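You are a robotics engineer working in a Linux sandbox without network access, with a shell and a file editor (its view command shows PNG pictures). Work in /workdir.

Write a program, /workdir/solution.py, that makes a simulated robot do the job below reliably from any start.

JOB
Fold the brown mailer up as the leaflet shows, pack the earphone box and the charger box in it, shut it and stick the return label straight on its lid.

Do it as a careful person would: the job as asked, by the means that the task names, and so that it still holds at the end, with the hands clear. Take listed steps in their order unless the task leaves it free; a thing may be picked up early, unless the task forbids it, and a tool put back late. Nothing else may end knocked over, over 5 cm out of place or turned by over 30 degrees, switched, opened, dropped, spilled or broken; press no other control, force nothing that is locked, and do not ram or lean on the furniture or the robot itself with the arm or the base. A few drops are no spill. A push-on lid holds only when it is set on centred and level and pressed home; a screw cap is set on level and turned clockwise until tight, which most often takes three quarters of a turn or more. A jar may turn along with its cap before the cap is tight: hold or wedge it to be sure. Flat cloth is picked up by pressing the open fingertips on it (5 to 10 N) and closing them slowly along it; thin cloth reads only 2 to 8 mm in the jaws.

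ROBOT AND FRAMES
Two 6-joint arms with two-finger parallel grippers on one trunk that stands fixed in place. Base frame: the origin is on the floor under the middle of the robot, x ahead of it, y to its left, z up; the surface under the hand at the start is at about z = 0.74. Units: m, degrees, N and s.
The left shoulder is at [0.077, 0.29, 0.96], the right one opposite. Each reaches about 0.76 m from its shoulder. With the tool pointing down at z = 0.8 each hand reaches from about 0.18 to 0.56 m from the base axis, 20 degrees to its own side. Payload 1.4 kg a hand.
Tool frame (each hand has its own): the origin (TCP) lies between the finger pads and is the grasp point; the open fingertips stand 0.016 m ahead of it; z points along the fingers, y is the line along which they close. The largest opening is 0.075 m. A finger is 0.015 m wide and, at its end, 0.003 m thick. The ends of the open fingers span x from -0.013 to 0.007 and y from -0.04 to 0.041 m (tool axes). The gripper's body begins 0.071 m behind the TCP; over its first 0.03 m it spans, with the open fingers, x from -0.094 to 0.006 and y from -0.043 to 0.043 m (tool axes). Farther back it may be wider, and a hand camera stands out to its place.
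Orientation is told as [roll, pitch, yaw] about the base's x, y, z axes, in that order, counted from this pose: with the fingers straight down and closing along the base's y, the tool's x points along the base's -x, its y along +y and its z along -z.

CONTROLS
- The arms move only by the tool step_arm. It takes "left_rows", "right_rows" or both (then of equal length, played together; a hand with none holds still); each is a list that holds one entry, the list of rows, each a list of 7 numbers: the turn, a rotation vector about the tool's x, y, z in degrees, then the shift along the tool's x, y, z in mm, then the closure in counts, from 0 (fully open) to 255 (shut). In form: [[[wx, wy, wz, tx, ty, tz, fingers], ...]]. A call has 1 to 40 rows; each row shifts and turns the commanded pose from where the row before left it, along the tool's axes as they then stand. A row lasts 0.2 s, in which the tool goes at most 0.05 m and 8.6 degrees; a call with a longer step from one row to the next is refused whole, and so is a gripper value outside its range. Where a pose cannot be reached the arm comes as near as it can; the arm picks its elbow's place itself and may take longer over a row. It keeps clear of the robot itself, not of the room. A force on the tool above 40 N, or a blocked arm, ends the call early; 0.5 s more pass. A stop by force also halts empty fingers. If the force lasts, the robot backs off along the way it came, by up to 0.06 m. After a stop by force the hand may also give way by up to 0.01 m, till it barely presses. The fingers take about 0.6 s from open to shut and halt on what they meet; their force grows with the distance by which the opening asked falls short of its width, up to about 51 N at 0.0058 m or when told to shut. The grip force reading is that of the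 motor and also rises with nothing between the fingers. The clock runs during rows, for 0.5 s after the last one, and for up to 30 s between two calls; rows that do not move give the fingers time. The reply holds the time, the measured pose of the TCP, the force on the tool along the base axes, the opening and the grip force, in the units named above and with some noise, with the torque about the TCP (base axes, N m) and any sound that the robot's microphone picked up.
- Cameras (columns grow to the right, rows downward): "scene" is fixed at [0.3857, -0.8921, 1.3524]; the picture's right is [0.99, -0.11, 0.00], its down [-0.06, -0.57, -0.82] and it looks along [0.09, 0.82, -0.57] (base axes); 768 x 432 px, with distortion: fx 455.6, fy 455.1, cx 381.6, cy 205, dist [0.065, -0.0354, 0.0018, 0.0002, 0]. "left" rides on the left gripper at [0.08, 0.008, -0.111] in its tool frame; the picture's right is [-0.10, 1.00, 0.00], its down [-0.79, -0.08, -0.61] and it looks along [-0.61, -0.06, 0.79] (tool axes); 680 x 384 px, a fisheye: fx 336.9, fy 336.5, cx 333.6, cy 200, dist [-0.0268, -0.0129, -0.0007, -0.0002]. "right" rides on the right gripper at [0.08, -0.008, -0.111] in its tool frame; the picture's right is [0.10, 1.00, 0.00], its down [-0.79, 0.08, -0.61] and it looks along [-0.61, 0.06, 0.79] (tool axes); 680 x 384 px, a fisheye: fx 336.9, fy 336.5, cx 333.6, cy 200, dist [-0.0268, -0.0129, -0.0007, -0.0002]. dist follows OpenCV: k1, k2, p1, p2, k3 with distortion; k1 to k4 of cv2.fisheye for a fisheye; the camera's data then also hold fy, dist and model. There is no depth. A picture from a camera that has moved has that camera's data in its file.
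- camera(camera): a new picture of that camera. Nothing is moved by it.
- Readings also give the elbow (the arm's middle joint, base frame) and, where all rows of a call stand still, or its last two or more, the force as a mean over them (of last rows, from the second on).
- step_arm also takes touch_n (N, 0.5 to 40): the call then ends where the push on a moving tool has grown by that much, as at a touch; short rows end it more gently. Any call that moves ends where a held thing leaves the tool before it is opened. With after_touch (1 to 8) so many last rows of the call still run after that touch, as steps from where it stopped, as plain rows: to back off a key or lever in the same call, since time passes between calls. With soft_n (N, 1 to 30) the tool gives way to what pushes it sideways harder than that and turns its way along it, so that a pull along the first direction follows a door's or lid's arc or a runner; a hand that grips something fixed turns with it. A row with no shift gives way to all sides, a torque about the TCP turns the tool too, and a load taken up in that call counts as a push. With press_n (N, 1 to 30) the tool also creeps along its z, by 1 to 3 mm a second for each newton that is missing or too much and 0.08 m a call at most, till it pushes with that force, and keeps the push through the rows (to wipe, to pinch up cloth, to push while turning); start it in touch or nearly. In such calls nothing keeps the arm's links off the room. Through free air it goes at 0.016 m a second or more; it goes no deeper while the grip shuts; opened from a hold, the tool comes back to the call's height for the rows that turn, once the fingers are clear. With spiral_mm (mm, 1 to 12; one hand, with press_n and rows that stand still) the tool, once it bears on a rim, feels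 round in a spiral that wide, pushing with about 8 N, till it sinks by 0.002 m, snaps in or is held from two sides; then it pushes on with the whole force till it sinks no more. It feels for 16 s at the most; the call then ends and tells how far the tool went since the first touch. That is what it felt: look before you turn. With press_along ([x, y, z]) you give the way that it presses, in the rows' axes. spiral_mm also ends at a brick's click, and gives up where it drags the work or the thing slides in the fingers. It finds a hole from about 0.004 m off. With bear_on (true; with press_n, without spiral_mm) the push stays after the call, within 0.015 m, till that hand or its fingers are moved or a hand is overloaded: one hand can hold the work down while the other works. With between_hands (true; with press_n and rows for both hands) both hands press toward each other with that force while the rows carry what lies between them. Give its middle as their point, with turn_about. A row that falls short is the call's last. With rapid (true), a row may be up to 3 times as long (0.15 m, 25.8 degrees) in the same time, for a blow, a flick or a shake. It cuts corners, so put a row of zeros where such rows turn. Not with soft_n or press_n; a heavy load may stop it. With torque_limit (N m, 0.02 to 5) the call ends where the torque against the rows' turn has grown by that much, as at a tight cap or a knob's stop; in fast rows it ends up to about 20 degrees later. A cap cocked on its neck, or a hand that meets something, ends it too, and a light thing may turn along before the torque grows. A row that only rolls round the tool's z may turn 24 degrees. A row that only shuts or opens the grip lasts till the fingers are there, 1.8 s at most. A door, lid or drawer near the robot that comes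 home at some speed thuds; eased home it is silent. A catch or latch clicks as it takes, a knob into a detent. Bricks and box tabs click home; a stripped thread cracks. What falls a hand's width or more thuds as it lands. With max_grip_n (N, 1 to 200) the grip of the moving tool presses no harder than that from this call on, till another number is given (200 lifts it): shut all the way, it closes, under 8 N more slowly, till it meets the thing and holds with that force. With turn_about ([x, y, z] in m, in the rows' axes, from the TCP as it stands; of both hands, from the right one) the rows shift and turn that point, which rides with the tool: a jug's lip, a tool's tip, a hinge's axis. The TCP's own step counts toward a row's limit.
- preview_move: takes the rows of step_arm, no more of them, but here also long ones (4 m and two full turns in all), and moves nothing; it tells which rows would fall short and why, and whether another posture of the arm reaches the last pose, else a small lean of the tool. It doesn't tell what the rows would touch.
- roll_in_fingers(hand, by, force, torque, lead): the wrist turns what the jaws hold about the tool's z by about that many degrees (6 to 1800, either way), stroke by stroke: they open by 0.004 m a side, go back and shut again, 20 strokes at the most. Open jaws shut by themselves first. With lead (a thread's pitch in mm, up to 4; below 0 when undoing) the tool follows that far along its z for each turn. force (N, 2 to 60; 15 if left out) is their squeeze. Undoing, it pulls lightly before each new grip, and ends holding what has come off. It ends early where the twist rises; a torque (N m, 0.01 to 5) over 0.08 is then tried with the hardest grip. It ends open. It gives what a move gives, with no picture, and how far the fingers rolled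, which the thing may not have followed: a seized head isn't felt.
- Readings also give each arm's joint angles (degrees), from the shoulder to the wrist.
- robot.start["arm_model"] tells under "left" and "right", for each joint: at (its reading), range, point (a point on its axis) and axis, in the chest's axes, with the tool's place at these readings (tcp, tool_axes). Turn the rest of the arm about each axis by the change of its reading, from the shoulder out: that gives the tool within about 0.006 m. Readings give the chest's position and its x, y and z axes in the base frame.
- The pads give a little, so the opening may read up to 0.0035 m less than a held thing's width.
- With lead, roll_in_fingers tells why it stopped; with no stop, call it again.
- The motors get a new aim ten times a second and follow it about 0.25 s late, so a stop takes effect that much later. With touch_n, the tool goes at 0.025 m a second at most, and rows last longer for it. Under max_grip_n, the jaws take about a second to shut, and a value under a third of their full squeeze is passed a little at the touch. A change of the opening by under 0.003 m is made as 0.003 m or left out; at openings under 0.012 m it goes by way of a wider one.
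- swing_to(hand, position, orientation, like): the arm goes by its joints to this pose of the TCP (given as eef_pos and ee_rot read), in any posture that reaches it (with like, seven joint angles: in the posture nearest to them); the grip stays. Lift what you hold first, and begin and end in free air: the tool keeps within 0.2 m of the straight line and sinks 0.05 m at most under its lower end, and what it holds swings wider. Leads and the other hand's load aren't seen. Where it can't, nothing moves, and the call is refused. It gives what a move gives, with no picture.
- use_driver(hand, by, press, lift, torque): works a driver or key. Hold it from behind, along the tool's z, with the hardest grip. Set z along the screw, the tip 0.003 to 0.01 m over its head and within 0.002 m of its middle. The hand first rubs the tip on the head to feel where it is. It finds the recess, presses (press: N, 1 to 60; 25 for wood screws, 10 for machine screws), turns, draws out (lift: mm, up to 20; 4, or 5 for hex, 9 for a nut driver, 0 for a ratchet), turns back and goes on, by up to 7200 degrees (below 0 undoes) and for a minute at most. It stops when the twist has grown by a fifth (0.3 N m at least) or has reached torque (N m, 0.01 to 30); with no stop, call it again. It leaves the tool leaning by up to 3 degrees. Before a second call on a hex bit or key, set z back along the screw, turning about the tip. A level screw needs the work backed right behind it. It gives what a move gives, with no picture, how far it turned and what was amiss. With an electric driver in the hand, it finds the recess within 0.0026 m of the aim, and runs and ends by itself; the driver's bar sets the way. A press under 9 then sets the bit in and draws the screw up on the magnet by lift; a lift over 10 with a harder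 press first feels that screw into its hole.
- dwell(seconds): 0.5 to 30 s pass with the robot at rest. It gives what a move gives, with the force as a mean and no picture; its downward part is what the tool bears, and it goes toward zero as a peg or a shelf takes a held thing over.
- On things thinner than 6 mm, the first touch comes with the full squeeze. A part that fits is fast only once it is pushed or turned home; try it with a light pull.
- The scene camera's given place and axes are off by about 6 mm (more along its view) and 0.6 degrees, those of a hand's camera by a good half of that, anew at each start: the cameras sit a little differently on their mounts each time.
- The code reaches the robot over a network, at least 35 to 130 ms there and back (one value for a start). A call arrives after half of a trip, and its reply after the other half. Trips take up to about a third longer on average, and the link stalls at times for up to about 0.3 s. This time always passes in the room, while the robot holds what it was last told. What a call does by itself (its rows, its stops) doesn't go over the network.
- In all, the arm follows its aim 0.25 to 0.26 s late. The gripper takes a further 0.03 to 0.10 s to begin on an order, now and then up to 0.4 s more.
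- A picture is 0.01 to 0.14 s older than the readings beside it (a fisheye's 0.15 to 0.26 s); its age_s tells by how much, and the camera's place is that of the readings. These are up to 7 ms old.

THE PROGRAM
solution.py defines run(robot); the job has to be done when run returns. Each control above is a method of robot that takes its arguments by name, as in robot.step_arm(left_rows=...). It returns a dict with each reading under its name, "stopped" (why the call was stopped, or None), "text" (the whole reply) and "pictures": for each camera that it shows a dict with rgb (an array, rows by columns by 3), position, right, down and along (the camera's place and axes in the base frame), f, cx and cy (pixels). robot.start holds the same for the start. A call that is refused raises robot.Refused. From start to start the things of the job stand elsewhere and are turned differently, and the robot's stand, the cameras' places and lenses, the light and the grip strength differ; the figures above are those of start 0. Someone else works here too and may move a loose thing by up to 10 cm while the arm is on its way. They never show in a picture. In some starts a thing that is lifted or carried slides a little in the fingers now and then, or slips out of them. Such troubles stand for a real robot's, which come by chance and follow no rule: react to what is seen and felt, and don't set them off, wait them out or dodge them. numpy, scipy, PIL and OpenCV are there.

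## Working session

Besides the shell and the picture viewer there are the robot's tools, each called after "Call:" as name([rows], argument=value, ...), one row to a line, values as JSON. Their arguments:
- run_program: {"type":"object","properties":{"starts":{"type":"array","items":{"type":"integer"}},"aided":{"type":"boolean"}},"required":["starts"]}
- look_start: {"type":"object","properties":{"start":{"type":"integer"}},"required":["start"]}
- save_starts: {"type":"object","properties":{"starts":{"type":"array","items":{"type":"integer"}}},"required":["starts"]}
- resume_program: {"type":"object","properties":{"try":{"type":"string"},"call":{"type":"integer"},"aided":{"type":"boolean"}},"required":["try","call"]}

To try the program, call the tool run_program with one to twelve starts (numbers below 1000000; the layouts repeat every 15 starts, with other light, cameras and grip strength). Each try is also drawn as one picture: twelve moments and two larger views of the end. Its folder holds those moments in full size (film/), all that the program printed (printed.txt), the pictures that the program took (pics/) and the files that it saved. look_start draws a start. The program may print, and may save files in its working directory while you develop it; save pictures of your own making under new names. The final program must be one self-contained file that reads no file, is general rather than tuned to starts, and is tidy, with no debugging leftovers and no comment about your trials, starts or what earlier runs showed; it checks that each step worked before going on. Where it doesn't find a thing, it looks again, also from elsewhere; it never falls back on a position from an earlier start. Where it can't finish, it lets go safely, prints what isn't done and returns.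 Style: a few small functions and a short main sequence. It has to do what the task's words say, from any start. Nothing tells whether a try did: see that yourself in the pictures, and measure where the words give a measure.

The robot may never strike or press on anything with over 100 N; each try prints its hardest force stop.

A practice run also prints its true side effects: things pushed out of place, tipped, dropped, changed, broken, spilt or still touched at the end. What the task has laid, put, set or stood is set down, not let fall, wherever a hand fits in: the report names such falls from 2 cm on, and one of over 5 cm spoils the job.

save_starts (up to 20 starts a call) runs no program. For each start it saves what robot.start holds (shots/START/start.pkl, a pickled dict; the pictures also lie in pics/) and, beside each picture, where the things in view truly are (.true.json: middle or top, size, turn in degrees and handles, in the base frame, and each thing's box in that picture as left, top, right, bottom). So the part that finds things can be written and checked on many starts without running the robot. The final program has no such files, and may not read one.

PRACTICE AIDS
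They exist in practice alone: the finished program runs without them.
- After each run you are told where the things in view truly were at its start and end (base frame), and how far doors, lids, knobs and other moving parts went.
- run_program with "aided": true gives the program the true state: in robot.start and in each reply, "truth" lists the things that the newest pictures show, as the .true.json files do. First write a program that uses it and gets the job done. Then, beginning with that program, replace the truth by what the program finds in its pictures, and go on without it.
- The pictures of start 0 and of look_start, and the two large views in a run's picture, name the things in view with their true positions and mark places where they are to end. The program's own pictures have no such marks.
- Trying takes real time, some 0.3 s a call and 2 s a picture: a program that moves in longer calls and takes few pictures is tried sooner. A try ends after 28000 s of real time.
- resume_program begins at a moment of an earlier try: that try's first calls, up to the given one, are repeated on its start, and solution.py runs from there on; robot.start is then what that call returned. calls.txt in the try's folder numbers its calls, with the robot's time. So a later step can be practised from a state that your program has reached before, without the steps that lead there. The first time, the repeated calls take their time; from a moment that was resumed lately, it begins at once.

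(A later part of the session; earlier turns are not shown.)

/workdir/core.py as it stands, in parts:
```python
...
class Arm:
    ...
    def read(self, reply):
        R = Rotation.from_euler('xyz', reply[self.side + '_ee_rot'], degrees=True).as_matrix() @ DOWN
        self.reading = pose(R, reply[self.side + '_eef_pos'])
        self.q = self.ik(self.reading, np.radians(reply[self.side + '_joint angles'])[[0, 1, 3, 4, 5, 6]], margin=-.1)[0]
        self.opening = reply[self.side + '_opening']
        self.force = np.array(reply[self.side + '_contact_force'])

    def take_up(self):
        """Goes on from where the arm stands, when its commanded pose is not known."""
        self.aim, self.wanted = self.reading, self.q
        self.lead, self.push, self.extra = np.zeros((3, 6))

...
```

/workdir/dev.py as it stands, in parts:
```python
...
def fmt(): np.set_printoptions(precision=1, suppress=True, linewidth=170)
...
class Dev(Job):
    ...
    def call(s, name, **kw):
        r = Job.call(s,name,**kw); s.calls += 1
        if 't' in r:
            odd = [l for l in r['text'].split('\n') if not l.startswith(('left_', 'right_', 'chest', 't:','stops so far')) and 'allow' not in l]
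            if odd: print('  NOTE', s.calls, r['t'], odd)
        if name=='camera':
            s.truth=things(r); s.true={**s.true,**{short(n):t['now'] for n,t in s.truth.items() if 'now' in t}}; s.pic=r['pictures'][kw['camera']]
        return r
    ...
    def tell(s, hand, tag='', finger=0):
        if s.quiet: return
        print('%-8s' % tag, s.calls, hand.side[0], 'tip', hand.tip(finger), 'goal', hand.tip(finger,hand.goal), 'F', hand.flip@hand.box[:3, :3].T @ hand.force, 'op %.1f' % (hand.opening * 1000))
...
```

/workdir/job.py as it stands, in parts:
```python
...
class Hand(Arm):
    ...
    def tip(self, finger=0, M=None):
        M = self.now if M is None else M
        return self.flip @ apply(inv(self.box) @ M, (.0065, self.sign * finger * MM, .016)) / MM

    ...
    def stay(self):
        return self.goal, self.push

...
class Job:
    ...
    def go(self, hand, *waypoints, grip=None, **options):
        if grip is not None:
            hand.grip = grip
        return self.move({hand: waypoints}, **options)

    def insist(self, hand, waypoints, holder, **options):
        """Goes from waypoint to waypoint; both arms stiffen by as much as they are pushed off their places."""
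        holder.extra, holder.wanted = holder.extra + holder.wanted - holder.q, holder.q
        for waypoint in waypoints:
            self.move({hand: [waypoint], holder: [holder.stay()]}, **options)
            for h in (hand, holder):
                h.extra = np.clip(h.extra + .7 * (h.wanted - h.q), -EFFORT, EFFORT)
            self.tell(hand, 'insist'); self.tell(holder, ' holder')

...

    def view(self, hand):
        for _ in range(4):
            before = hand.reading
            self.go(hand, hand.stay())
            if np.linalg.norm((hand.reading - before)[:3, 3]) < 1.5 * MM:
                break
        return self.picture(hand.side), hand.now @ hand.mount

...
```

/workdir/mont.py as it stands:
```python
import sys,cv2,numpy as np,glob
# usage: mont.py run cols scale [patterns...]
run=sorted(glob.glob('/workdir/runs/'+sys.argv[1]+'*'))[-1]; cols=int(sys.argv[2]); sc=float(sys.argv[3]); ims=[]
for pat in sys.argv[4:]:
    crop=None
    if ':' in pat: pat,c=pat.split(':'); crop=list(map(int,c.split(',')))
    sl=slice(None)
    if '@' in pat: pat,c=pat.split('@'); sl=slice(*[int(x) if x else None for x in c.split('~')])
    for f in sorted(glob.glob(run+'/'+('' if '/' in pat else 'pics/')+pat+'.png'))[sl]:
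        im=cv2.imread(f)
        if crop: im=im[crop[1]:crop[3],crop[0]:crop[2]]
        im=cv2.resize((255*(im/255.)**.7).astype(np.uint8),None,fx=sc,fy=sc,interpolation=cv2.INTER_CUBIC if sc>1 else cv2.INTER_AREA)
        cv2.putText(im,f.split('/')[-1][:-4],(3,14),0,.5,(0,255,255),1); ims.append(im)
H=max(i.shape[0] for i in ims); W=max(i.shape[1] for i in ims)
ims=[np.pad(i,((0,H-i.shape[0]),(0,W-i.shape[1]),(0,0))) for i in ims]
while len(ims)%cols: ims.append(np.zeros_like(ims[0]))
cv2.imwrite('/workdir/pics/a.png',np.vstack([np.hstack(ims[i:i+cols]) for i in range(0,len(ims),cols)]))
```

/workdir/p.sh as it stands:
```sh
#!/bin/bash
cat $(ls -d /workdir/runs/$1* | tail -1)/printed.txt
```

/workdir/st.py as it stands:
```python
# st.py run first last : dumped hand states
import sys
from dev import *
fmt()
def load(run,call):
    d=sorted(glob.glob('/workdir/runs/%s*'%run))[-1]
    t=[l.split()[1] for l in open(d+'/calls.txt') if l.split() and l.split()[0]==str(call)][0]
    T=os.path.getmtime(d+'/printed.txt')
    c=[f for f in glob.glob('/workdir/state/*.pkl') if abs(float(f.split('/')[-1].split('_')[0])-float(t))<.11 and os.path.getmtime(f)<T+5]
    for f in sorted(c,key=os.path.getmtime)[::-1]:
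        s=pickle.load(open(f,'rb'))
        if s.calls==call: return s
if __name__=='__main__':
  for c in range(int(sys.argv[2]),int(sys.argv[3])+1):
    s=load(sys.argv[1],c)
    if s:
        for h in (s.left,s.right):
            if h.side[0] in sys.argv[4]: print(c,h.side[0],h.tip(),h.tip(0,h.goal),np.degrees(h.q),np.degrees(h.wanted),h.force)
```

```bash
cd /workdir; ./p.sh | cut -c1-170 | head -130
```

```text
resume /workdir/state/382.7_0.3507_-0.2775.pkl [382.7   0.4  -0.3]
look 340 right True 85 0.70 moved [ 7.3 -7.3  0.2] box [ 374.8 -177.2] -93.0 lid -1(0)
  ANG carried 342 ([0.363, -0.091, 0.744], -97.0, 2) Rinner=99
look 345 left True 80 0.47 moved [ 1.5 -0.7  2.3] box [373.3 -87.1] -96.2 lid -1(0)
look 348 left True 341 0.88 moved [1.5 0.1 2.3] box [373.1 -87.5] -96.4 lid -1(0)
holds    351 l tip [ 78.6  56.4 133. ] goal [ 77.   56.5 135.5] F [ 2.  -1.   8.7] op 2.0
  IK SHORT 352 2.2 [('right', array([ -18.2,   29.1,   91.6,   86.6,   25.7, -114.4]))]
look 354 right True 81 0.48 moved [5.  2.2 0.4] box [370.6 -83.4] -96.0 lid 0(1)
insist   356 r tip [ 51.5  86.6 274.7] goal [ 55.   87.1 223.7] F [ 1.7  1.9 -0.1] op 55.4
 holder  356 l tip [ 74.3  60.2 132.8] goal [ 74.4  60.2 132.8] F [ 0.6 -0.4  9.7] op 2.0
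insist   357 r tip [ 52.8  70.9 257.6] goal [ 55.   79.3 222.8] F [0.7 1.7 1. ] op 55.4
 holder  357 l tip [ 74.4  60.2 132.8] goal [ 74.4  60.2 132.8] F [ 1.5 -0.6  8.8] op 2.0
insist   358 r tip [ 54.6  62.2 242.1] goal [ 55.   71.7 220.6] F [-0.1  3.1  0.7] op 55.4
 holder  358 l tip [ 74.3  60.2 132.8] goal [ 74.4  60.2 132.8] F [ 0.7 -0.4  9.5] op 2.0
insist   359 r tip [ 56.5  60.3 236.3] goal [ 55.   60.7 215. ] F [0.1 3.1 0.1] op 55.4
 holder  359 l tip [ 74.3  60.2 132.8] goal [ 74.4  60.2 132.8] F [ 0.7 -0.9 10.9] op 2.0
insist   360 r tip [ 57.1  57.2 226.2] goal [ 55.   51.2 206.9] F [0.9 1.4 1.4] op 55.4
 holder  360 l tip [ 74.3  60.2 132.8] goal [ 74.4  60.2 132.8] F [ 1.2 -1.1 10.9] op 2.0
insist   361 r tip [ 58.4  52.7 215.9] goal [ 55.   44.2 196.8] F [0.6 1.7 1.3] op 55.4
 holder  361 l tip [ 74.5  60.9 132.8] goal [ 74.4  60.2 132.8] F [ 1.9 -2.6  8.6] op 2.0
insist   362 r tip [ 58.2  52.9 208. ] goal [ 55.   39.9 185.5] F [0.5 0.3 1.2] op 55.4
 holder  362 l tip [ 74.1  60.9 133. ] goal [ 74.4  60.2 132.8] F [ 0.7  0.4 10. ] op 2.0
insist   363 r tip [ 57.6  53.6 191.3] goal [ 55.   39.3 173.7] F [ 0.3 -0.4  0.2] op 55.4
 holder  363 l tip [ 74.3  61.1 133. ] goal [ 74.4  60.2 132.8] F [-1.1  0.5 10.2] op 2.0
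insist   364 r tip [ 56.4  54.1 183.6] goal [ 55.   41.3 164.5] F [0.9 0.1 0.6] op 55.4
 holder  364 l tip [ 74.3  61.2 133. ] goal [ 74.4  60.2 132.8] F [ 0.1  2.2 10.9] op 2.0
insist   365 r tip [ 55.6  50.5 182.2] goal [ 55.   41.2 164.4] F [ 0.2 -0.4 -0.1] op 55.4
 holder  365 l tip [ 74.5  60.8 132.9] goal [ 74.4  60.2 132.8] F [ 0.7 -0.7 10.9] op 2.0
  ANG flap 367 ([0.364, -0.092, 0.743], -97.0, 1) lid=3
  ANG  370  front=89
  NOTE 371 423.0 ['right hand out of reach, approached as far as the arm can: row 3 (row 3: joint 6 at its end (1 is at the shoulder); short by 0.008 m and 0.0 degrees)']
look 373 right True 74 0.43 moved [-6.4 -1.1 -0.9] box [372.8 -88.6] -96.6 lid -0(3) flap 58(-0)
insist   375 r tip [115.  106.9 174.1] goal [128.1  87.4 116.1] F [-0.2  3.2  0. ] op 55.4
 holder  375 l tip [ 79.9  57.7 132.9] goal [ 79.8  57.7 132.8] F [ 1.4  0.2 11.2] op 2.0
insist   376 r tip [118.3  84.  160.7] goal [127.4  80.1 116.1] F [-1.  -0.3  1. ] op 55.4
 holder  376 l tip [ 79.9  57.7 132.8] goal [ 79.8  57.7 132.8] F [ 0.8 -0.7 11.2] op 2.0
insist   377 r tip [116.3  70.  147.3] goal [123.9  69.7 116.1] F [2.1 1.9 0.2] op 55.4
 holder  377 l tip [ 79.9  57.7 132.8] goal [ 79.8  57.7 132.8] F [ 0.4 -0.1 11.2] op 2.0
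insist   378 r tip [115.5  70.  148.2] goal [117.8  59.4 116.1] F [ 1.2  1.7 -0.7] op 55.4
 holder  378 l tip [ 79.9  57.7 132.8] goal [ 79.8  57.7 132.8] F [ 0.2  0.5 10.6] op 2.0
insist   379 r tip [109.   64.8 148.2] goal [109.6  51.  116.1] F [1.2 1.8 0.5] op 55.4
 holder  379 l tip [ 79.9  57.7 132.8] goal [ 79.8  57.7 132.8] F [ 0.9  0.2 12.6] op 2.0
insist   380 r tip [ 99.9  60.2 145.9] goal [ 99.8  45.  116. ] F [1.2 1.  0.6] op 55.4
 holder  380 l tip [ 79.8  57.8 132.8] goal [ 79.8  57.7 132.8] F [ 0.6 -1.1 10.2] op 2.0
insist   381 r tip [ 89.5  58.6 148. ] goal [ 89.   41.8 116. ] F [ 1.2  1.7 -0.5] op 55.4
 holder  381 l tip [ 79.8  57.8 132.8] goal [ 79.8  57.7 132.8] F [ 0.3  0.1 10.3] op 2.0
insist   382 r tip [ 81.3  59.6 146.2] goal [ 78.   42.4 115.9] F [ 0.7 -0.2 -0.3] op 55.4
 holder  382 l tip [ 79.9  57.8 132.8] goal [ 79.8  57.7 132.8] F [ 0.6  0.1 10. ] op 2.0
insist   383 r tip [ 73.1  64.4 144.2] goal [ 67.6  45.9 115.9] F [1.6 2.5 0.3] op 55.4
 holder  383 l tip [ 79.8  57.9 132.8] goal [ 79.8  57.7 132.8] F [-1.  -0.1  9.7] op 2.0
insist   384 r tip [ 64.1  67.  145.2] goal [ 60.1  50.6 115.9] F [-0.  -1.7  0.7] op 55.4
 holder  384 l tip [ 79.6  57.7 132.9] goal [ 79.8  57.7 132.8] F [ 1.6  1.1 11.4] op 2.0
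insist   385 r tip [ 62.   68.2 147.2] goal [ 60.1  50.8 116. ] F [0.3 0.5 0.6] op 55.4
 holder  385 l tip [ 79.9  57.7 132.7] goal [ 79.8  57.7 132.8] F [-0.1 -2.3  9.8] op 2.0
  ANG wing 387 ([0.364, -0.092, 0.743], -97.0, 2) 
flat     389 r tip [ 57.2  60.  142.4] goal [ 57.  56. 116.] F [ 4.4 -1.1 -3.4] op 2.0
  ANG flat 391 ([0.364, -0.091, 0.747], -98.0, 6) lid=8
look 397 left True 205 0.59 moved [-13.3 -28.2  -2.4] box [393.7 -75.9] -99.4 lid 3(6)
insist   399 l tip [128.2  84.2 115.7] goal [128.1  87.4 116.1] F [0.7 3.9 1.7] op 55.1
 holder  399 r tip [ 67.   51.2 141.2] goal [ 67.3  51.2 141. ] F [ 0.4 -1.4  3.2] op 2.0
insist   400 l tip [124.7  74.3 116.4] goal [127.3  80.1 116.1] F [2.  4.1 0.2] op 55.1
 holder  400 r tip [ 68.6  52.8 143.5] goal [ 67.3  51.2 141. ] F [-0.2 -0.   1. ] op 2.0
insist   401 l tip [122.8  66.2 115.7] goal [123.9  69.6 116.2] F [1.5 4.7 0.1] op 55.1
 holder  401 r tip [ 68.2  52.5 144.4] goal [ 67.3  51.2 141. ] F [ 0.4 -0.5  1.1] op 2.0
insist   402 l tip [117.7  59.9 115. ] goal [117.8  59.4 116.1] F [1.5 4.2 0.1] op 55.1
 holder  402 r tip [ 69.1  52.9 144.8] goal [ 67.3  51.2 141. ] F [ 1.4 -0.9  1. ] op 2.0
insist   403 l tip [108.6  51.6 115.4] goal [109.6  51.1 116.1] F [ 3.1  4.1 -0.1] op 55.1
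 holder  403 r tip [ 69.2  52.4 145.1] goal [ 67.3  51.2 141. ] F [1.2 0.1 1. ] op 2.0
insist   404 l tip [ 98.   51.  119.6] goal [ 99.8  45.1 116. ] F [ 2.9  4.5 -0.3] op 55.1
 holder  404 r tip [ 68.7  52.  145.2] goal [ 67.3  51.2 141. ] F [ 0.1 -2.  -0.3] op 2.0
insist   405 l tip [ 89.9  48.5 119.5] goal [ 89.   41.9 116. ] F [2.5 3.3 0. ] op 55.1
 holder  405 r tip [ 69.5  52.8 145.2] goal [ 67.3  51.2 141. ] F [ 1.2 -0.5  0.5] op 2.0
insist   406 l tip [ 80.   48.4 118.4] goal [ 78.1  42.5 115.9] F [ 2.5  1.4 -0.1] op 55.1
 holder  406 r tip [ 69.   52.6 145.4] goal [ 67.3  51.2 141. ] F [ 1.6 -0.5  0.5] op 2.0
insist   407 l tip [ 69.7  51.  117.6] goal [ 67.6  46.  115.9] F [ 3.6 -1.9 -0.9] op 55.1
 holder  407 r tip [ 69.   54.6 146.4] goal [ 67.3  51.2 141. ] F [ 1.7  0.8 -1.2] op 2.0
insist   408 l tip [ 61.6  53.2 114.7] goal [ 60.2  50.7 115.9] F [ 1.5 -4.3  0.2] op 55.4
 holder  408 r tip [ 70.5  56.3 146.8] goal [ 67.3  51.2 141. ] F [ 1.7 -0.4 -1.2] op 2.0
insist   409 l tip [ 59.9  56.4 117.2] goal [ 60.1  50.8 116. ] F [ 2.9  0.3 -0.3] op 55.4
 holder  409 r tip [ 69.9  58.2 148.4] goal [ 67.3  51.2 141. ] F [ 1.  -1.4  0.3] op 2.0
  ANG wing 411 ([0.398, -0.097, 0.746], -99.0, 2) back=90 Lwing=115 lid=6
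flat     413 l tip [ 58.6  61.8 118.3] goal [ 57.  56. 116.] F [ 1.4 -1.9 -1.8] op 3.4
  ANG flat 415 ([0.399, -0.102, 0.751], -101.0, 5) Lwing=172 lid=3
  ANG wings 423 ([0.398, -0.098, 0.741], -97.0, 0) Lwing=101 lid=1
CHECKPOINT wings call 424 t 466.8
look 427 left True 119 0.56 moved [19.7 -2.6  0.1] box [404.8 -96.4] -95.2 lid 2(1) flap 1(1)
holds    428 l tip [ 98.6 -12.   63.6] goal [93. -5. 70.] F [ 1.1  2.3 16.6] op 75.1
look 431 right True 126 0.70 moved [1.6 1.5 1.4] box [405.9 -93.9] -96.5 lid 3(1) flap -3(1)
insist   433 r tip [ 16.3  23.1 203.8] goal [ 25.   12.8 156.5] F [-1.5  1.8  0.7] op 75.1
 holder  433 l tip [ 95.9 -16.3  63. ] goal [ 95.9 -16.5  62.9] F [ 1.2  0.4 17.5] op 75.1
insist   434 r tip [ 18.6  -1.  185.9] goal [ 25.   -2.3 154. ] F [0.2 2.3 1.1] op 75.1
 holder  434 l tip [ 95.8 -16.7  62.8] goal [ 95.9 -16.5  62.9] F [ 1.3  0.4 16.6] op 75.1
insist   435 r tip [ 21.6 -12.  174. ] goal [ 25.  -19.6 147.8] F [-0.6  2.5  2.2] op 75.1
 holder  435 l tip [ 95.5 -20.7  62. ] goal [ 95.9 -16.5  62.9] F [ 1.3 -1.1 18.5] op 75.1
insist   436 r tip [ 21.9 -21.5 166.4] goal [ 25.  -35.1 138. ] F [0.9 2.9 2.7] op 75.1
 holder  436 l tip [ 95.1 -21.8  61.7] goal [ 95.9 -16.5  62.9] F [ 1.4  0.  17.5] op 75.1
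insist   437 r tip [ 21.7 -27.6 158.5] goal [ 24.9 -46.3 127.5] F [0.5 1.6 7.1] op 75.1
 holder  437 l tip [ 94.5 -19.6  62.3] goal [ 95.9 -16.5  62.9] F [-0.4 -0.7 16.8] op 75.1
  ANG lid 439 ([0.391, -0.101, 0.741], -101.0, 0) flap=-3 lid=21
insist   440 r tip [ 22.5 -28.5 154.2] goal [ 25.  -36.2 127.6] F [ 2.  -2.1  7.1] op 63.9
 holder  440 l tip [ 94.3 -19.1  62.4] goal [ 94.5 -19.6  62.3] F [-0.1 -1.1 16. ] op 75.1
insist   441 r tip [ 22.2 -24.9 154.8] goal [ 25.  -33.5 120.8] F [ 1.6 -4.6 13.3] op 63.6
 holder  441 l tip [ 94.3 -19.2  62.3] goal [ 94.5 -19.6  62.3] F [-0.1 -0.8 15.8] op 75.1
insist   442 r tip [ 21.5 -12.7 157. ] goal [ 25.  -28.8 113.4] F [ 5.5 -7.7 17.3] op 63.6
 holder  442 l tip [ 94.3 -19.2  62.3] goal [ 94.5 -19.6  62.3] F [ 0.4 -0.8 15.9] op 75.1
insist   443 r tip [ 21.2  18.9 164.3] goal [ 25.  -22.8 107. ] F [ 6.3 -6.9 17.8] op 63.9
 holder  443 l tip [ 94.3 -19.2  62.3] goal [ 94.5 -19.6  62.3] F [ 1.1 -1.1 16.5] op 75.1
insist   444 r tip [ 17.8  35.3 167.2] goal [ 25.  -15.5 102.1] F [ 7.1 -3.9 17.9] op 64.3
 holder  444 l tip [ 94.2 -19.7  62.1] goal [ 94.5 -19.6  62.3] F [ 1.6 -1.1 16.4] op 75.1
insist   445 r tip [ 18.1  30.4 164.7] goal [25.  -8.8 99.2] F [ 7.1 -5.1 20.8] op 64.3
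 holder  445 l tip [ 94.3 -19.5  62.1] goal [ 94.5 -19.6  62.3] F [ 1.4 -0.1 16.3] op 75.1
insist   446 r tip [ 18.1  25.7 162.7] goal [25.  -8.8 99.2] F [ 6.9 -5.3 20.7] op 63.9
 holder  446 l tip [ 95.2 -18.9  62.2] goal [ 94.5 -19.6  62.3] F [ 0.6 -2.  17.8] op 75.1
  ANG flap 448 ([0.395, -0.1, 0.741], -99.0, 0) flap=11 lid=14
  NOTE 449 488.5 ['stopped in row 1 (right hand): the force on the tool passed its limit at 40 N (the readings are from after the stop); the commanded pose is now the mea
Traceback (most recent call last):
  File "solution.py", line 23, in run
    shut_lid(s,R,L); let_go(s,L); s.call('dwell',seconds=3); s.ang('end',('left','right','scene'))
    ~~~~~~~~^^^^^^^
  File "/workdir/ops.py", line 339, in shut_lid
    job.insist(hand, [on_corner(hand, a, b, push=(0, 4, -5)) for a, b in ((56, 113), (62, 110), (66, 107))], holder)
    ~~~~~~~~~~^^^^^^^^^^^^^^^^^^^^^^^^^^^^^^^^^^^^^^^^^^^^^^^^^^^^^^^^^^^^^^^^^^^^^^^^^^^^^^^^^^^^^^^^^^^^^^^^^^^^^^
  File "/workdir/job.py", line 119, in insist
    self.move({hand: [waypoint], holder: [holder.stay()]}, **options)
    ~~~~~~~~~^^^^^^^^^^^^^^^^^^^^^^^^^^^^^^^^^^^^^^^^^^^^^^^^^^^^^^^^
  File "/workdir/dev.py", line 22, in move
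```

```bash
cd /workdir; ls runs/065*/pics/*.png | wc -l; python3 mont.py 065 4 .62 '*scene:200,60,620,432'
```

```text
28
```

View /workdir/pics/a.png

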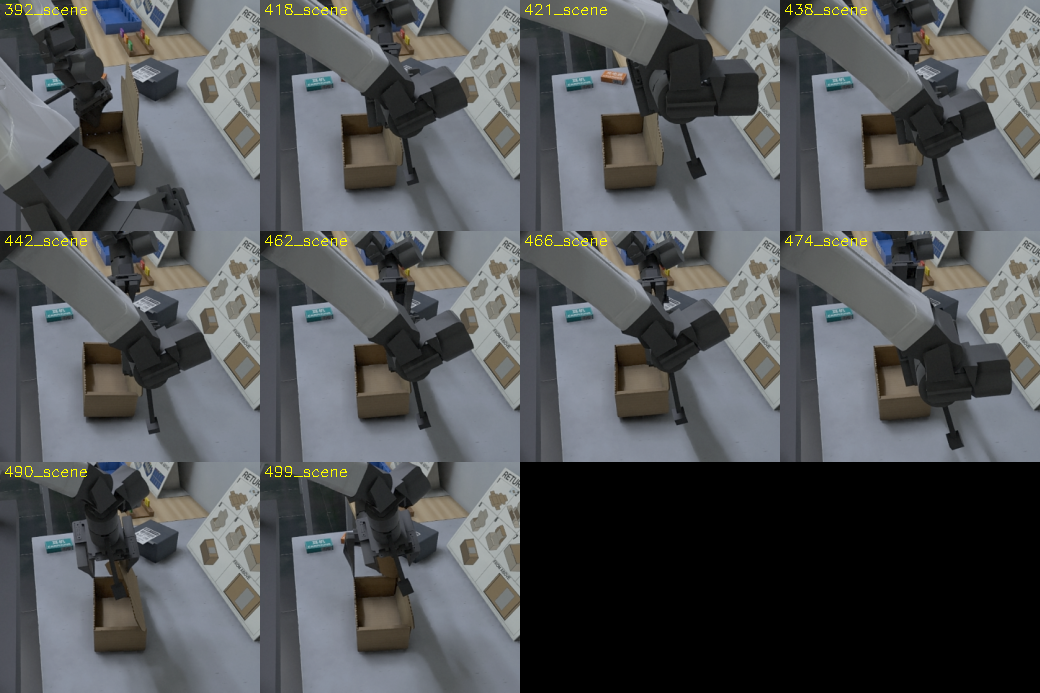

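```bash
cd /workdir; sed -n 350,358p runs/065*/calls.txt | cut -c1-400; python3 st.py 065 349 356 r; grep -h -o "[^'\"]*allow[^'\"]*" runs/*/printed.txt | sort | uniq -c | sort -rn | head -5; python3 - <<'E'
import pickle,numpy as np
from dev import *
fmt()
st=pickle.load(open('shots/8/start.pkl','rb'))
for side in ('left','right'):
    h=Arm(st,side); print(np.degrees(h.q),st[side+'_joint angles'],np.degrees(h.range).T); print(st['arm_model'][side])
E
```

```text
350 402.6 s step_arm
351 403.7 s step_arm
352 408.6 s step_arm
353 409.3 s step_arm
354 409.4 s camera
355 411.6 s step_arm
356 412.4 s step_arm
357 413.3 s step_arm
358 414.1 s step_arm
349 r [322.   41.  166.8] [326.7  13.5 130.1] [-41.8   4.6 126.4  24.8  41.4 -18.3] [-41.4   9.9 123.8  34.5  49.6 -21.5] [-1.9  0.1 -0.4]
350 r [322.   40.9 166.4] [326.7  13.5 130.1] [-41.8   4.7 126.5  24.7  41.3 -18.3] [-41.4   9.9 123.8  34.5  49.6 -21.5] [0.  1.2 0.1]
351 r [322.1  40.9 166.4] [326.7  13.5 130.1] [-41.8   4.7 126.5  24.7  41.3 -18.3] [-41.4   9.9 123.8  34.5  49.6 -21.5] [-0.2  1.6 -0.2]
352 r [166.3  78.1 249.1] [170.   68.2 199.6] [ -18.3   21.1   91.9   84.3   22.6 -116. ] [ -18.2   29.1   91.6   86.6   25.7 -114.4] [-1.6  1.6 -0.7]
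353 r [166.3  78.2 249. ] [170.   68.2 199.6] [ -18.2   21.1   91.8   84.3   22.6 -115.9] [ -18.2   29.1   91.6   86.6   25.7 -114.4] [-2.1  2.1  0.1]
355 r [ 53.3 101.5 280.9] [ 55.   94.9 223.2] [  0.6  13.9  96.   44.3  23.6 -71.1] [  0.4  22.6  95.3  49.1  23.2 -71. ] [ 1.9 -1.9  1.6]
356 r [ 51.5  86.6 274.7] [ 55.   87.1 223.7] [  1.1  12.1  99.3  43.9  23.6 -69.6] [  0.5  20.8  97.6  48.2  23.3 -70.7] [ 1.7 -1.9 -0.1]
      2 right joints allow a turn about the tool
      1 left joints allow a turn about the tool
[13.8 10.1 99.1 70.6 90.3 13.8] [13.8, 10.1, 0.0, 99.1, 70.5, 90.3, 13.8] [[-148.  -88.    2.  -88.    2. -118.]
 [ 173.  118.  175.   88.  178.  118.]]
{'at': [13.83, 10.12, 0.0, 99.07, 70.52, 90.27, 13.82], 'range': [[-148.0, 173.0], [-88.0, 118.0], [0.0, 0.0], [2.0, 175.0], [-88.0, 88.0], [2.0, 178.0], [-118.0, 118.0]], 'point': [[0.06, 0.3, -0.0409], [0.0794, 0.2952, 0.0], [0.0794, 0.2952, 0.0], [0.1245, 0.2841, 0.2599], [0.3683, 0.2241, 0.236], [0.407, 0.2146, 0.1622], [0.3689, 0.2241, 0.1267]], 'axis': [[0.0, 0.0, -1.0], [0.239, 0.971, 0.0], [0.0, 0.0, 0.0], [0.239, 0.971, 0.0], [0.239, 0.971, 0.0], [0.971, -0.239, 0.005], [-0.006, -0.0033, 1.0]], 'slides': [False, False, False, False, False, False, False], 'tcp': [0.3257, 0.2246, -0.0046], 'tool_axes': [[-1.0, 0.0002, -0.006], [0.0002, 1.0, 0.0033], [0.006, 0.0033, -1.0]]}
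[40.8 10.5 85.4 83.9 90.5 40.4] [40.8, 10.5, 0.0, 85.5, 83.8, 90.5, 40.4] [[-148.  -88.    2.  -88.    2. -118.]
 [ 173.  118.  175.   88.  178.  118.]]
{'at': [40.76, 10.45, 0.0, 85.45, 83.85, 90.48, 40.41], 'range': [[-148.0, 173.0], [-88.0, 118.0], [0.0, 0.0], [2.0, 175.0], [-88.0, 88.0], [2.0, 178.0], [-118.0, 118.0]], 'point': [[0.06, -0.3, -0.0409], [0.0751, -0.2869, 0.0], [0.0751, -0.2869, 0.0], [0.1114, -0.2556, 0.2596], [0.3007, -0.0925, 0.2941], [0.3308, -0.0665, 0.2203], [0.3012, -0.0924, 0.1848]], 'axis': [[0.0, 0.0, 1.0], [-0.653, 0.7574, 0.0], [0.0, 0.0, 0.0], [-0.653, 0.7574, 0.0], [-0.653, 0.7574, 0.0], [-0.7574, -0.653, -0.0043], [0.0087, -0.0035, -1.0]], 'slides': [False, False, False, False, False, False, False], 'tcp': [0.2584, -0.0932, 0.0534], 'tool_axes': [[-0.9999, -0.0062, -0.0087], [-0.0062, 1.0, -0.0036], [0.0087, -0.0035, -1.0]]}
```

```bash
cd /workdir; python3 - <<'E'
s=open('job.py').read()
s=s.replace("""    def view(self, hand):
        for _ in range(4):
            before = hand.reading
            self.go(hand, hand.stay())
            if np.linalg.norm((hand.reading - before)[:3, 3]) < 1.5 * MM:
                break
""","""    def swing(self, hand, q):
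        \"\"\"Takes the arm through free air to these joint angles; its commanded pose is then known anew.\"\"\"
        M = hand.fk(q)
        self.call('swing_to', hand=hand.side, position=M[:3, 3].tolist(), like=np.insert(np.degrees(q), 2, 0).tolist(),
                  orientation=Rotation.from_matrix(M[:3, :3] @ DOWN).as_euler('xyz', degrees=True).tolist())
        hand.take_up()
        hand.aim, hand.wanted = M, q

    def view(self, hand):
        for _ in range(4):
            before = hand.reading
            self.go(hand, hand.stay())
            if np.linalg.norm((hand.reading - before)[:3, 3]) < 1.5 * MM:
                break
        if not hand.push.any() and np.linalg.norm((hand.now - hand.goal)[:3, 3]) > 7 * MM:
            self.tell(hand, 'DESYNC')
            self.swing(hand, hand.wanted)
            self.tell(hand, 'synced')
""")
open('job.py','w').write(s)
s=open('dev.py').read()
s=s.replace("and 'allow' not in l","and 'joints allow a turn' not in l")
open('dev.py','w').write(s)
s=open('job.py').read()
s=s.replace("self.tell(hand, 'insist'); self.tell(holder, ' holder')","print('  insist', self.calls, hand.tip(0, hand.goal), 'err', hand.tip() - hand.tip(0, hand.goal), 'F', hand.flip @ hand.box[:3, :3].T @ hand.force, 'holder', holder.tip() - holder.tip(0, holder.goal))")
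open('job.py','w').write(s)
E
```

```text
(no output)
```

Call:
resume_program(try="064_start8", call=336, aided=true)

```text
start 8: the program ran to its end; ended at 504 s after 133 calls; force stops 0; side effects: none; picture: runs/066_start8/film.png
truly, at the start (base frame, m): brown mailer middle [0.346, -0.119, 0.741], turned -91.0 degrees; earphone box middle [0.285, 0.273, 0.749], turned 2.0 degrees; brown mailer inside top [0.35, -0.119, 0.743], turned -91.0 degrees; charger box middle [0.406, 0.283, 0.75], turned -30.0 degrees; return label middle [0.547, 0.166, 0.815], turned -59.0 degrees; brown mailer left inner wall middle [0.348, 0.081, 0.741], turned to 0.0 degrees (shut 90.0, open 0.0); brown mailer front wall middle [0.256, -0.118, 0.741], turned to 0.0 degrees (shut 90.0, open 0.0); brown mailer left wall top middle [0.348, 0.045, 0.741], turned to 0.0 degrees (shut 90.0, open 0.0); brown mailer left front ear middle [0.259, -0.003, 0.741], turned to -0.0 degrees (shut 90.0, open 0.0); brown mailer left outer wall middle [0.347, 0.008, 0.741], turned to -0.0 degrees (shut 90.0, open 0.0); brown mailer right front ear middle [0.257, -0.233, 0.741], turned to -0.0 degrees (shut 90.0, open 0.0); label feeder middle [0.582, 0.187, 0.777], turned -59.0 degrees; brown mailer right outer wall middle [0.345, -0.246, 0.741], turned to -0.0 degrees (shut 90.0, open 0.0); brown mailer back wall middle [0.436, -0.12, 0.741], turned to -0.0 degrees (shut 90.0, open 0.0); brown mailer left back ear middle [0.436, -0.005, 0.741], turned to 0.0 degrees (shut 90.0, open 0.0); brown mailer right wall top middle [0.345, -0.283, 0.741], turned to 0.0 degrees (shut 90.0, open 0.0)
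truly, at the end (base frame, m): brown mailer middle [0.353, -0.03, 0.742], turned -33.0 degrees; earphone box middle [0.285, 0.273, 0.749], turned 2.0 degrees; charger box middle [0.406, 0.283, 0.75], turned -30.0 degrees; return label middle [0.547, 0.166, 0.815], turned -59.0 degrees; brown mailer tuck flap middle [0.32, -0.08, 0.872], turned to 48.7 degrees (shut 90.0, open 0.0); brown mailer left lid wing middle [0.273, 0.041, 0.846], turned to -9.8 degrees (shut 90.0, open 0.0); brown mailer left back ear middle [0.295, 0.045, 0.773], turned to 89.5 degrees (shut 90.0, open 0.0); brown mailer lid middle [0.36, -0.019, 0.843], turned to 50.7 degrees (shut 90.0, open 0.0); brown mailer left wall top middle [0.278, 0.019, 0.808], turned to 94.2 degrees (shut 90.0, open 0.0); brown mailer back wall middle [0.384, 0.017, 0.775], turned to 90.6 degrees (shut 90.0, open 0.0); brown mailer left inner wall middle [0.281, 0.017, 0.775], turned to 85.2 degrees (shut 90.0, open 0.0); brown mailer left outer wall middle [0.275, 0.021, 0.775], turned to 89.6 degrees (shut 90.0, open 0.0); brown mailer right lid wing middle [0.45, -0.077, 0.845], turned to -5.0 degrees (shut 90.0, open 0.0); brown mailer right wall top middle [0.428, -0.08, 0.808], turned to 94.9 degrees (shut 90.0, open 0.0); brown mailer front wall middle [0.322, -0.077, 0.775], turned to 89.9 degrees (shut 90.0, open 0.0); brown mailer right front ear middle [0.411, -0.106, 0.774], turned to 89.5 degrees (shut 90.0, open 0.0)
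truly, parts that move: brown mailer left inner wall turns from 90 (shut) to 0 (open) degrees: 0 at the start, 0 to 99.5 on the way, 85.2 at the end; brown mailer front wall turns from 90 (shut) to 0 (open) degrees: 0 at the start, 0 to 89.9 on the way, 89.9 at the end; brown mailer left wall top turns from 90 (shut) to 0 (open) degrees: 0 at the start, 0 to 94.4 on the way, 94.2 at the end; brown mailer left front ear turns from 90 (shut) to 0 (open) degrees: -0 at the start, -0 to 89.6 on the way, 89.5 at the end; brown mailer left outer wall turns from 90 (shut) to 0 (open) degrees: -0 at the start, -0 to 90 on the way, 89.6 at the end; brown mailer right front ear turns from 90 (shut) to 0 (open) degrees: -0 at the start, -0 to 89.5 on the way, 89.5 at the end; brown mailer right outer wall turns from 90 (shut) to 0 (open) degrees: -0 at the start, -0 to 89.7 on the way, 89.6 at the end; brown mailer back wall turns from 90 (shut) to 0 (open) degrees: -0 at the start, -0 to 91.2 on the way, 90.6 at the end
  ANG wings 424 ([0.345, -0.046, 0.741], -76.0, 0) lid=7 Rwing=26
CHECKPOINT wings call 425 t 467.3
look 428 left False 33 0.12 moved [-0.  -0.1  0. ] box [373.9 -55.5] -93.5 lid 7(8) flap 57(57)
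holds    429 l tip [135.5 -44.7  12. ] goal [93. -5. 70.] F [1.9 0.5 3. ] op 74.8
look 432 right False 65 0.21 moved [-0.   0.4  0.4] box [373.9 -55.5] -93.5 lid 7(8) flap 57(57)
  insist 434 [ 25.   12.8 156.5] err [ 1.2 -4.1  7.2] F [0.5 1.  5.6] holder [-5.  12.   2.8]
  insist 435 [ 25.   -2.3 154. ] err [-0.9 -5.3  5. ] F [1.6 3.1 7.8] holder [-5.1 11.   2.5]
  insist 436 [ 25.  -19.6 147.7] err [0.  1.  6.6] F [2.7 3.1 9.8] holder [-2.4  4.   0.7]
  insist 437 [ 25.  -35.2 138. ] err [-1.3  6.2  9.2] F [ 2.1  1.7 11.2] holder [-1.4  1.8 -0.1]
  insist 438 [ 24.9 -46.4 127.5] err [ 10.6 -16.1 -15.7] F [1.8 1.  2.9] holder [-1.1  0.3 -0.3]
  ANG lid 440 ([0.298, -0.039, 0.742], -58.0, 0) back=91 flap=72 front=90 Linner=94 Ltop=86 lid=54 Rinner=84 Rtop=95 Rwing=0
  insist 441 [ 25.  -36.2 127.6] err [ 11.4 -20.5 -19.5] F [ 2.6 -3.4  3.5] holder [ 0.1  0.  -0.2]
  insist 442 [ 25.  -33.5 120.8] err [ 8.   3.5 -8.6] F [ 3.5 -1.1  4.2] holder [ 0.3 -0.2 -0.3]
  insist 443 [ 25.  -28.8 113.4] err [ 1.2 21.2  5.2] F [ 4.7 -1.5  3.7] holder [ 0.3 -0.1 -0.3]
  insist 444 [ 25.  -22.8 107. ] err [-4.3 25.5 13.3] F [ 5.5 -3.2  5.2] holder [ 0.3 -0.1 -0.3]
  insist 445 [ 25.  -15.5 102.1] err [-7.3 22.4 15.6] F [ 6.7 -6.6 10.7] holder [ 0.8  0.3 -0.2]
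  insist 446 [25.  -8.8 99.2] err [ 0.3 11.6 -1.9] F [ 3.3 -2.6  4.7] holder [ 0.6 -0.  -0.2]
  insist 447 [25.  -8.8 99.2] err [-1.3  9.6 -1.5] F [ 3.3 -0.9  3.7] holder [ 0.5 -0.  -0. ]
  ANG flap 449 ([0.353, -0.025, 0.742], -31.0, 0) flap=60 Ltop=91 Lwing=-15 lid=68 Rwing=-11
  insist 450 [ 24.9 -12.1  89.2] err [-3.6  3.8 -2.5] F [0.8 1.4 2.8] holder [-0.1 -0.  -0. ]
  insist 451 [ 24.9 -15.8  78.9] err [-4.6  4.   0.4] F [1.1 2.2 3.4] holder [-0.1 -0.   0. ]
  insist 452 [ 24.9 -18.5  71.8] err [-3.6  2.7  2.6] F [1.3 1.5 3.4] holder [-0.1 -0.   0.1]
  ANG in 454 ([0.352, -0.026, 0.742], -31.0, 0) flap=59 Ltop=94 Lwing=-22 lid=83 Rwing=-22
  ANG down 457 ([0.325, -0.034, 0.742], -35.0, 0) 
  ANG free 460 ([0.344, -0.034, 0.742], -29.0, 0) Linner=86 Lwing=-8 lid=52 Rwing=-5
home     461 r tip [28.2 -7.6 67.3] goal [25. -5. 70.] F [ 1.9 -1.8 15.5] op 74.8
  ANG home 463 ([0.353, -0.027, 0.741], -34.0, 0) flap=38 Lwing=-24 lid=87 Rwing=-25
  ANG end 469 ([0.353, -0.03, 0.742], -33.0, 0) flap=49 Lwing=-10 lid=51 Rwing=-5
```

```bash
cd /workdir; ./p.sh | cut -c1-170 | head -75; python3 mont.py 066 4 .75 '*scene:200,60,620,432@0~12'
```

```text
resume /workdir/state/382.7_0.3507_-0.2775.pkl [382.7   0.4  -0.3]
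DESYNC   339 r tip [226.4  21.1 165.5] goal [230.3  -5.7 130. ] F [-2.4 -1.4  0.2] op 24.5
synced   340 r tip [228.8  -6.6 131.3] goal [230.3  -5.7 130. ] F [-0.5 -0.2 -0.1] op 24.5
look 341 right True 96 0.57 moved [  9.7 -30.2 -33.1] box [ 371.  -176.4] -93.0 lid -2(0)
  ANG carried 343 ([0.366, -0.092, 0.744], -97.0, 1) Rinner=99
look 346 left True 83 0.48 moved [ 2.8 -5.7  2.5] box [376.2 -88.5] -96.6 lid -1(0)
look 349 left True 296 0.89 moved [1.4 0.9 3.2] box [375.9 -88.9] -96.5 lid -0(0)
holds    352 l tip [ 78.4  57.  134. ] goal [ 77.   56.5 135.5] F [ 2.8 -2.7  9.6] op 2.0
  IK SHORT 353 2.7 [('right', array([ -18.7,   29.5,   91.8,   86.6,   25.1, -116.6]))]
look 355 right True 121 0.54 moved [ 4.5  6.9 -0.1] box [372.3 -84.3] -97.1 lid -3(1)
  insist 357 [ 55.   87.1 223.7] err [ 0.6 -0.5 -2.2] F [1.7 4.3 1.8] holder [-0.7 -1.   0.3]
  insist 358 [ 55.   79.3 222.8] err [ 0.3 -2.4 -2.6] F [0.3 6.8 1. ] holder [-0.5 -1.4  0.2]
  insist 359 [ 55.   71.7 220.6] err [-0.1 -1.8 -1.6] F [1.2 5.8 1.2] holder [-0.4 -2.1 -0.1]
  insist 360 [ 55.   60.7 215. ] err [0.2 4.9 3.4] F [1.5 6.4 4.5] holder [-0.5 -2.1 -0.1]
  insist 361 [ 55.   51.2 206.9] err [0.1 5.3 5.9] F [0.2 4.  3.9] holder [-0.  -1.5  0. ]
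  insist 362 [ 55.   44.2 196.8] err [-0.4  4.5  5.8] F [0.8 4.7 7. ] holder [-0.1 -1.2  0. ]
  insist 363 [ 55.   39.9 185.5] err [-0.5  5.5  6.2] F [2.6 3.2 9.3] holder [-0.1  1.5 -0.2]
  insist 364 [ 55.   39.3 173.7] err [-0.5  6.6 10.1] F [ 5.1  3.1 13.3] holder [-1.   2.7 -0.5]
  insist 365 [ 55.   41.3 164.5] err [-1.7 -1.4  2.7] F [ 1.3 -0.  11. ] holder [-0.6  4.7 -2. ]
  insist 366 [ 55.   41.2 164.4] err [-1.4 -0.8 -0.8] F [ 0.5 -0.1  8.5] holder [-0.4  4.  -2.2]
  ANG flap 368 ([0.361, -0.093, 0.754], -97.0, 13) flap=102 lid=15
  ANG  371 ([0.36, -0.093, 0.753], -97.0, 12) lid=13
look 374 right True 74 0.31 moved [11.3 17.9 -8. ] box [367.7 -65.5] -100.9 lid -3(13) flap 57(101)
  insist 376 [128.1  87.4 116.1] err [-5.5  5.9 11. ] F [0.4 5.  2.7] holder [-0.3 -2.2  0.3]
  insist 377 [127.3  80.1 116.1] err [-5.1  1.5  7.7] F [1.2 5.8 2.9] holder [-0.4 -7.2  0.9]
  insist 378 [123.9  69.6 116.1] err [-0.   1.2  2.6] F [1.5 5.9 1.3] holder [-0.6 -9.1  1.2]
  insist 379 [117.8  59.4 116.1] err [  2.2 -15.4 -12.9] F [ 1.6  1.1 -0.6] holder [-0.5 -2.   0.4]
  insist 380 [109.6  51.  116. ] err [ 0.7 -7.6 -6. ] F [ 3.4  1.7 -0.5] holder [-0.3  3.8 -0.8]
  insist 381 [ 99.8  45.  116. ] err [ 4.5  6.  -2.1] F [ 3.4  2.1 -2.9] holder [-0.2  4.  -0.5]
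  insist 382 [ 89.   41.8 115.9] err [11.3 13.9 -2.2] F [ 6.8  2.7 -0.5] holder [ 1.8  4.5 -0.8]
  insist 383 [ 78.1  42.5 115.9] err [12.4 16.4 -2.6] F [11.6  1.6  0.4] holder [ 9.8  5.3 -0.6]
  insist 384 [ 67.6  46.  115.9] err [14.9 16.7 -2.3] F [15.6 -1.   2.3] holder [15.2  5.3 -1.1]
  insist 385 [ 60.2  50.7 115.9] err [15.9 18.  -3.1] F [18.3 -1.3  4. ] holder [19.2  6.9 -1.9]
  insist 386 [ 60.1  50.8 116. ] err [15.7 18.2 -3.2] F [18.6  0.5  1.7] holder [18.8  6.8 -2. ]
  ANG wing 388 ([0.369, -0.079, 0.759], -92.0, 18) flap=58 Lwing=-2 lid=18 Rinner=92 Rtop=87 Rwing=53
flat     390 r tip [ 79.5  82.1 112.9] goal [ 57.  56. 116.] F [9.7 1.4 3.5] op 2.4
  ANG flat 392 ([0.365, -0.072, 0.757], -97.0, 16) Lwing=1 Rwing=12
look 398 left True 57 0.31 moved [-23.9  14.7   1.1] box [373.9 -55.5] -93.5 lid 2(19)
  insist 400 [128.1  87.4 116.1] err [-0.6 -8.5 -3.8] F [ 1.6  3.  -0.2] holder [-0.4 -0.6  0.2]
  insist 401 [127.3  80.1 116.1] err [ -1.  -10.2  -3.9] F [ 0.1  2.3 -1. ] holder [-1.  -0.9  0.2]
  insist 402 [123.9  69.6 116.1] err [-4.1 -6.  -0.2] F [ 1.1  3.2 -0.7] holder [-1.3 -1.4  0. ]
  insist 403 [117.8  59.4 116.1] err [-3.6  0.3  4.2] F [ 0.   2.  -0.9] holder [-1.6 -2.  -0.3]
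  insist 404 [109.6  51.1 116.1] err [-2.6  4.1  5. ] F [ 0.5  0.9 -0.7] holder [-1.9 -2.4 -0.4]
  insist 405 [ 99.8  45.1 116. ] err [-1.3  8.   6. ] F [ 1.3  1.8 -0.9] holder [-2.2 -2.  -0.4]
  insist 406 [ 89.   41.9 116. ] err [0.8 8.7 3.2] F [ 1.6  0.6 -0.5] holder [-2.4 -2.7 -0.3]
  insist 407 [ 78.1  42.5 115.9] err [1.8 9.7 3.9] F [ 0.4 -0.6  1.7] holder [-2.4 -2.4 -0.2]
  insist 408 [ 67.6  46.  115.9] err [ 1.1 10.1  2.4] F [ 0.1 -0.8  0.9] holder [-2.4 -2.4 -0.2]
  insist 409 [ 60.2  50.7 115.9] err [3.1 7.5 1.1] F [-0.  -0.7  1.2] holder [-2.2 -2.4 -0.3]
  insist 410 [ 60.1  50.8 116. ] err [0.6 6.8 1.7] F [ 0.5 -0.  -0.6] holder [-2.2 -2.4 -0.4]
  ANG wing 412 ([0.337, -0.079, 0.756], -80.0, 15) Lwing=3 Rwing=26
flat     414 l tip [ 57.8  57.4 117.1] goal [ 57.  56. 116.] F [-0.3 -0.3  0. ] op 0.0
  ANG flat 416 ([0.342, -0.074, 0.757], -83.0, 15) Lwing=2 Rwing=22
  ANG wings 424 ([0.345, -0.046, 0.741], -76.0, 0) lid=7 Rwing=26
CHECKPOINT wings call 425 t 467.3
look 428 left False 33 0.12 moved [-0.  -0.1  0. ] box [373.9 -55.5] -93.5 lid 7(8) flap 57(57)
holds    429 l tip [135.5 -44.7  12. ] goal [93. -5. 70.] F [1.9 0.5 3. ] op 74.8
look 432 right False 65 0.21 moved [-0.   0.4  0.4] box [373.9 -55.5] -93.5 lid 7(8) flap 57(57)
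  insist 434 [ 25.   12.8 156.5] err [ 1.2 -4.1  7.2] F [0.5 1.  5.6] holder [-5.  12.   2.8]
  insist 435 [ 25.   -2.3 154. ] err [-0.9 -5.3  5. ] F [1.6 3.1 7.8] holder [-5.1 11.   2.5]
  insist 436 [ 25.  -19.6 147.7] err [0.  1.  6.6] F [2.7 3.1 9.8] holder [-2.4  4.   0.7]
  insist 437 [ 25.  -35.2 138. ] err [-1.3  6.2  9.2] F [ 2.1  1.7 11.2] holder [-1.4  1.8 -0.1]
  insist 438 [ 24.9 -46.4 127.5] err [ 10.6 -16.1 -15.7] F [1.8 1.  2.9] holder [-1.1  0.3 -0.3]
  ANG lid 440 ([0.298, -0.039, 0.742], -58.0, 0) back=91 flap=72 front=90 Linner=94 Ltop=86 lid=54 Rinner=84 Rtop=95 Rwing=0
  insist 441 [ 25.  -36.2 127.6] err [ 11.4 -20.5 -19.5] F [ 2.6 -3.4  3.5] holder [ 0.1  0.  -0.2]
  insist 442 [ 25.  -33.5 120.8] err [ 8.   3.5 -8.6] F [ 3.5 -1.1  4.2] holder [ 0.3 -0.2 -0.3]
  insist 443 [ 25.  -28.8 113.4] err [ 1.2 21.2  5.2] F [ 4.7 -1.5  3.7] holder [ 0.3 -0.1 -0.3]
  insist 444 [ 25.  -22.8 107. ] err [-4.3 25.5 13.3] F [ 5.5 -3.2  5.2] holder [ 0.3 -0.1 -0.3]
  insist 445 [ 25.  -15.5 102.1] err [-7.3 22.4 15.6] F [ 6.7 -6.6 10.7] holder [ 0.8  0.3 -0.2]
  insist 446 [25.  -8.8 99.2] err [ 0.3 11.6 -1.9] F [ 3.3 -2.6  4.7] holder [ 0.6 -0.  -0.2]
  insist 447 [25.  -8.8 99.2] err [-1.3  9.6 -1.5] F [ 3.3 -0.9  3.7] holder [ 0.5 -0.  -0. ]
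  ANG flap 449 ([0.353, -0.025, 0.742], -31.0, 0) flap=60 Ltop=91 Lwing=-15 lid=68 Rwing=-11
  insist 450 [ 24.9 -12.1  89.2] err [-3.6  3.8 -2.5] F [0.8 1.4 2.8] holder [-0.1 -0.  -0. ]
  insist 451 [ 24.9 -15.8  78.9] err [-4.6  4.   0.4] F [1.1 2.2 3.4] holder [-0.1 -0.   0. ]
  insist 452 [ 24.9 -18.5  71.8] err [-3.6  2.7  2.6] F [1.3 1.5 3.4] holder [-0.1 -0.   0.1]
  ANG in 454 ([0.352, -0.026, 0.742], -31.0, 0) flap=59 Ltop=94 Lwing=-22 lid=83 Rwing=-22Traceback (most recent call last):
  File "/workdir/mont.py", line 6, in <module>
    if ':' in pat: pat,c=pat.split(':'); crop=list(map(int,c.split(',')))
                                              ~~~~^^^^^^^^^^^^^^^^^^^^^^^
ValueError: invalid literal for int() with base 10: '432@0~12'
```

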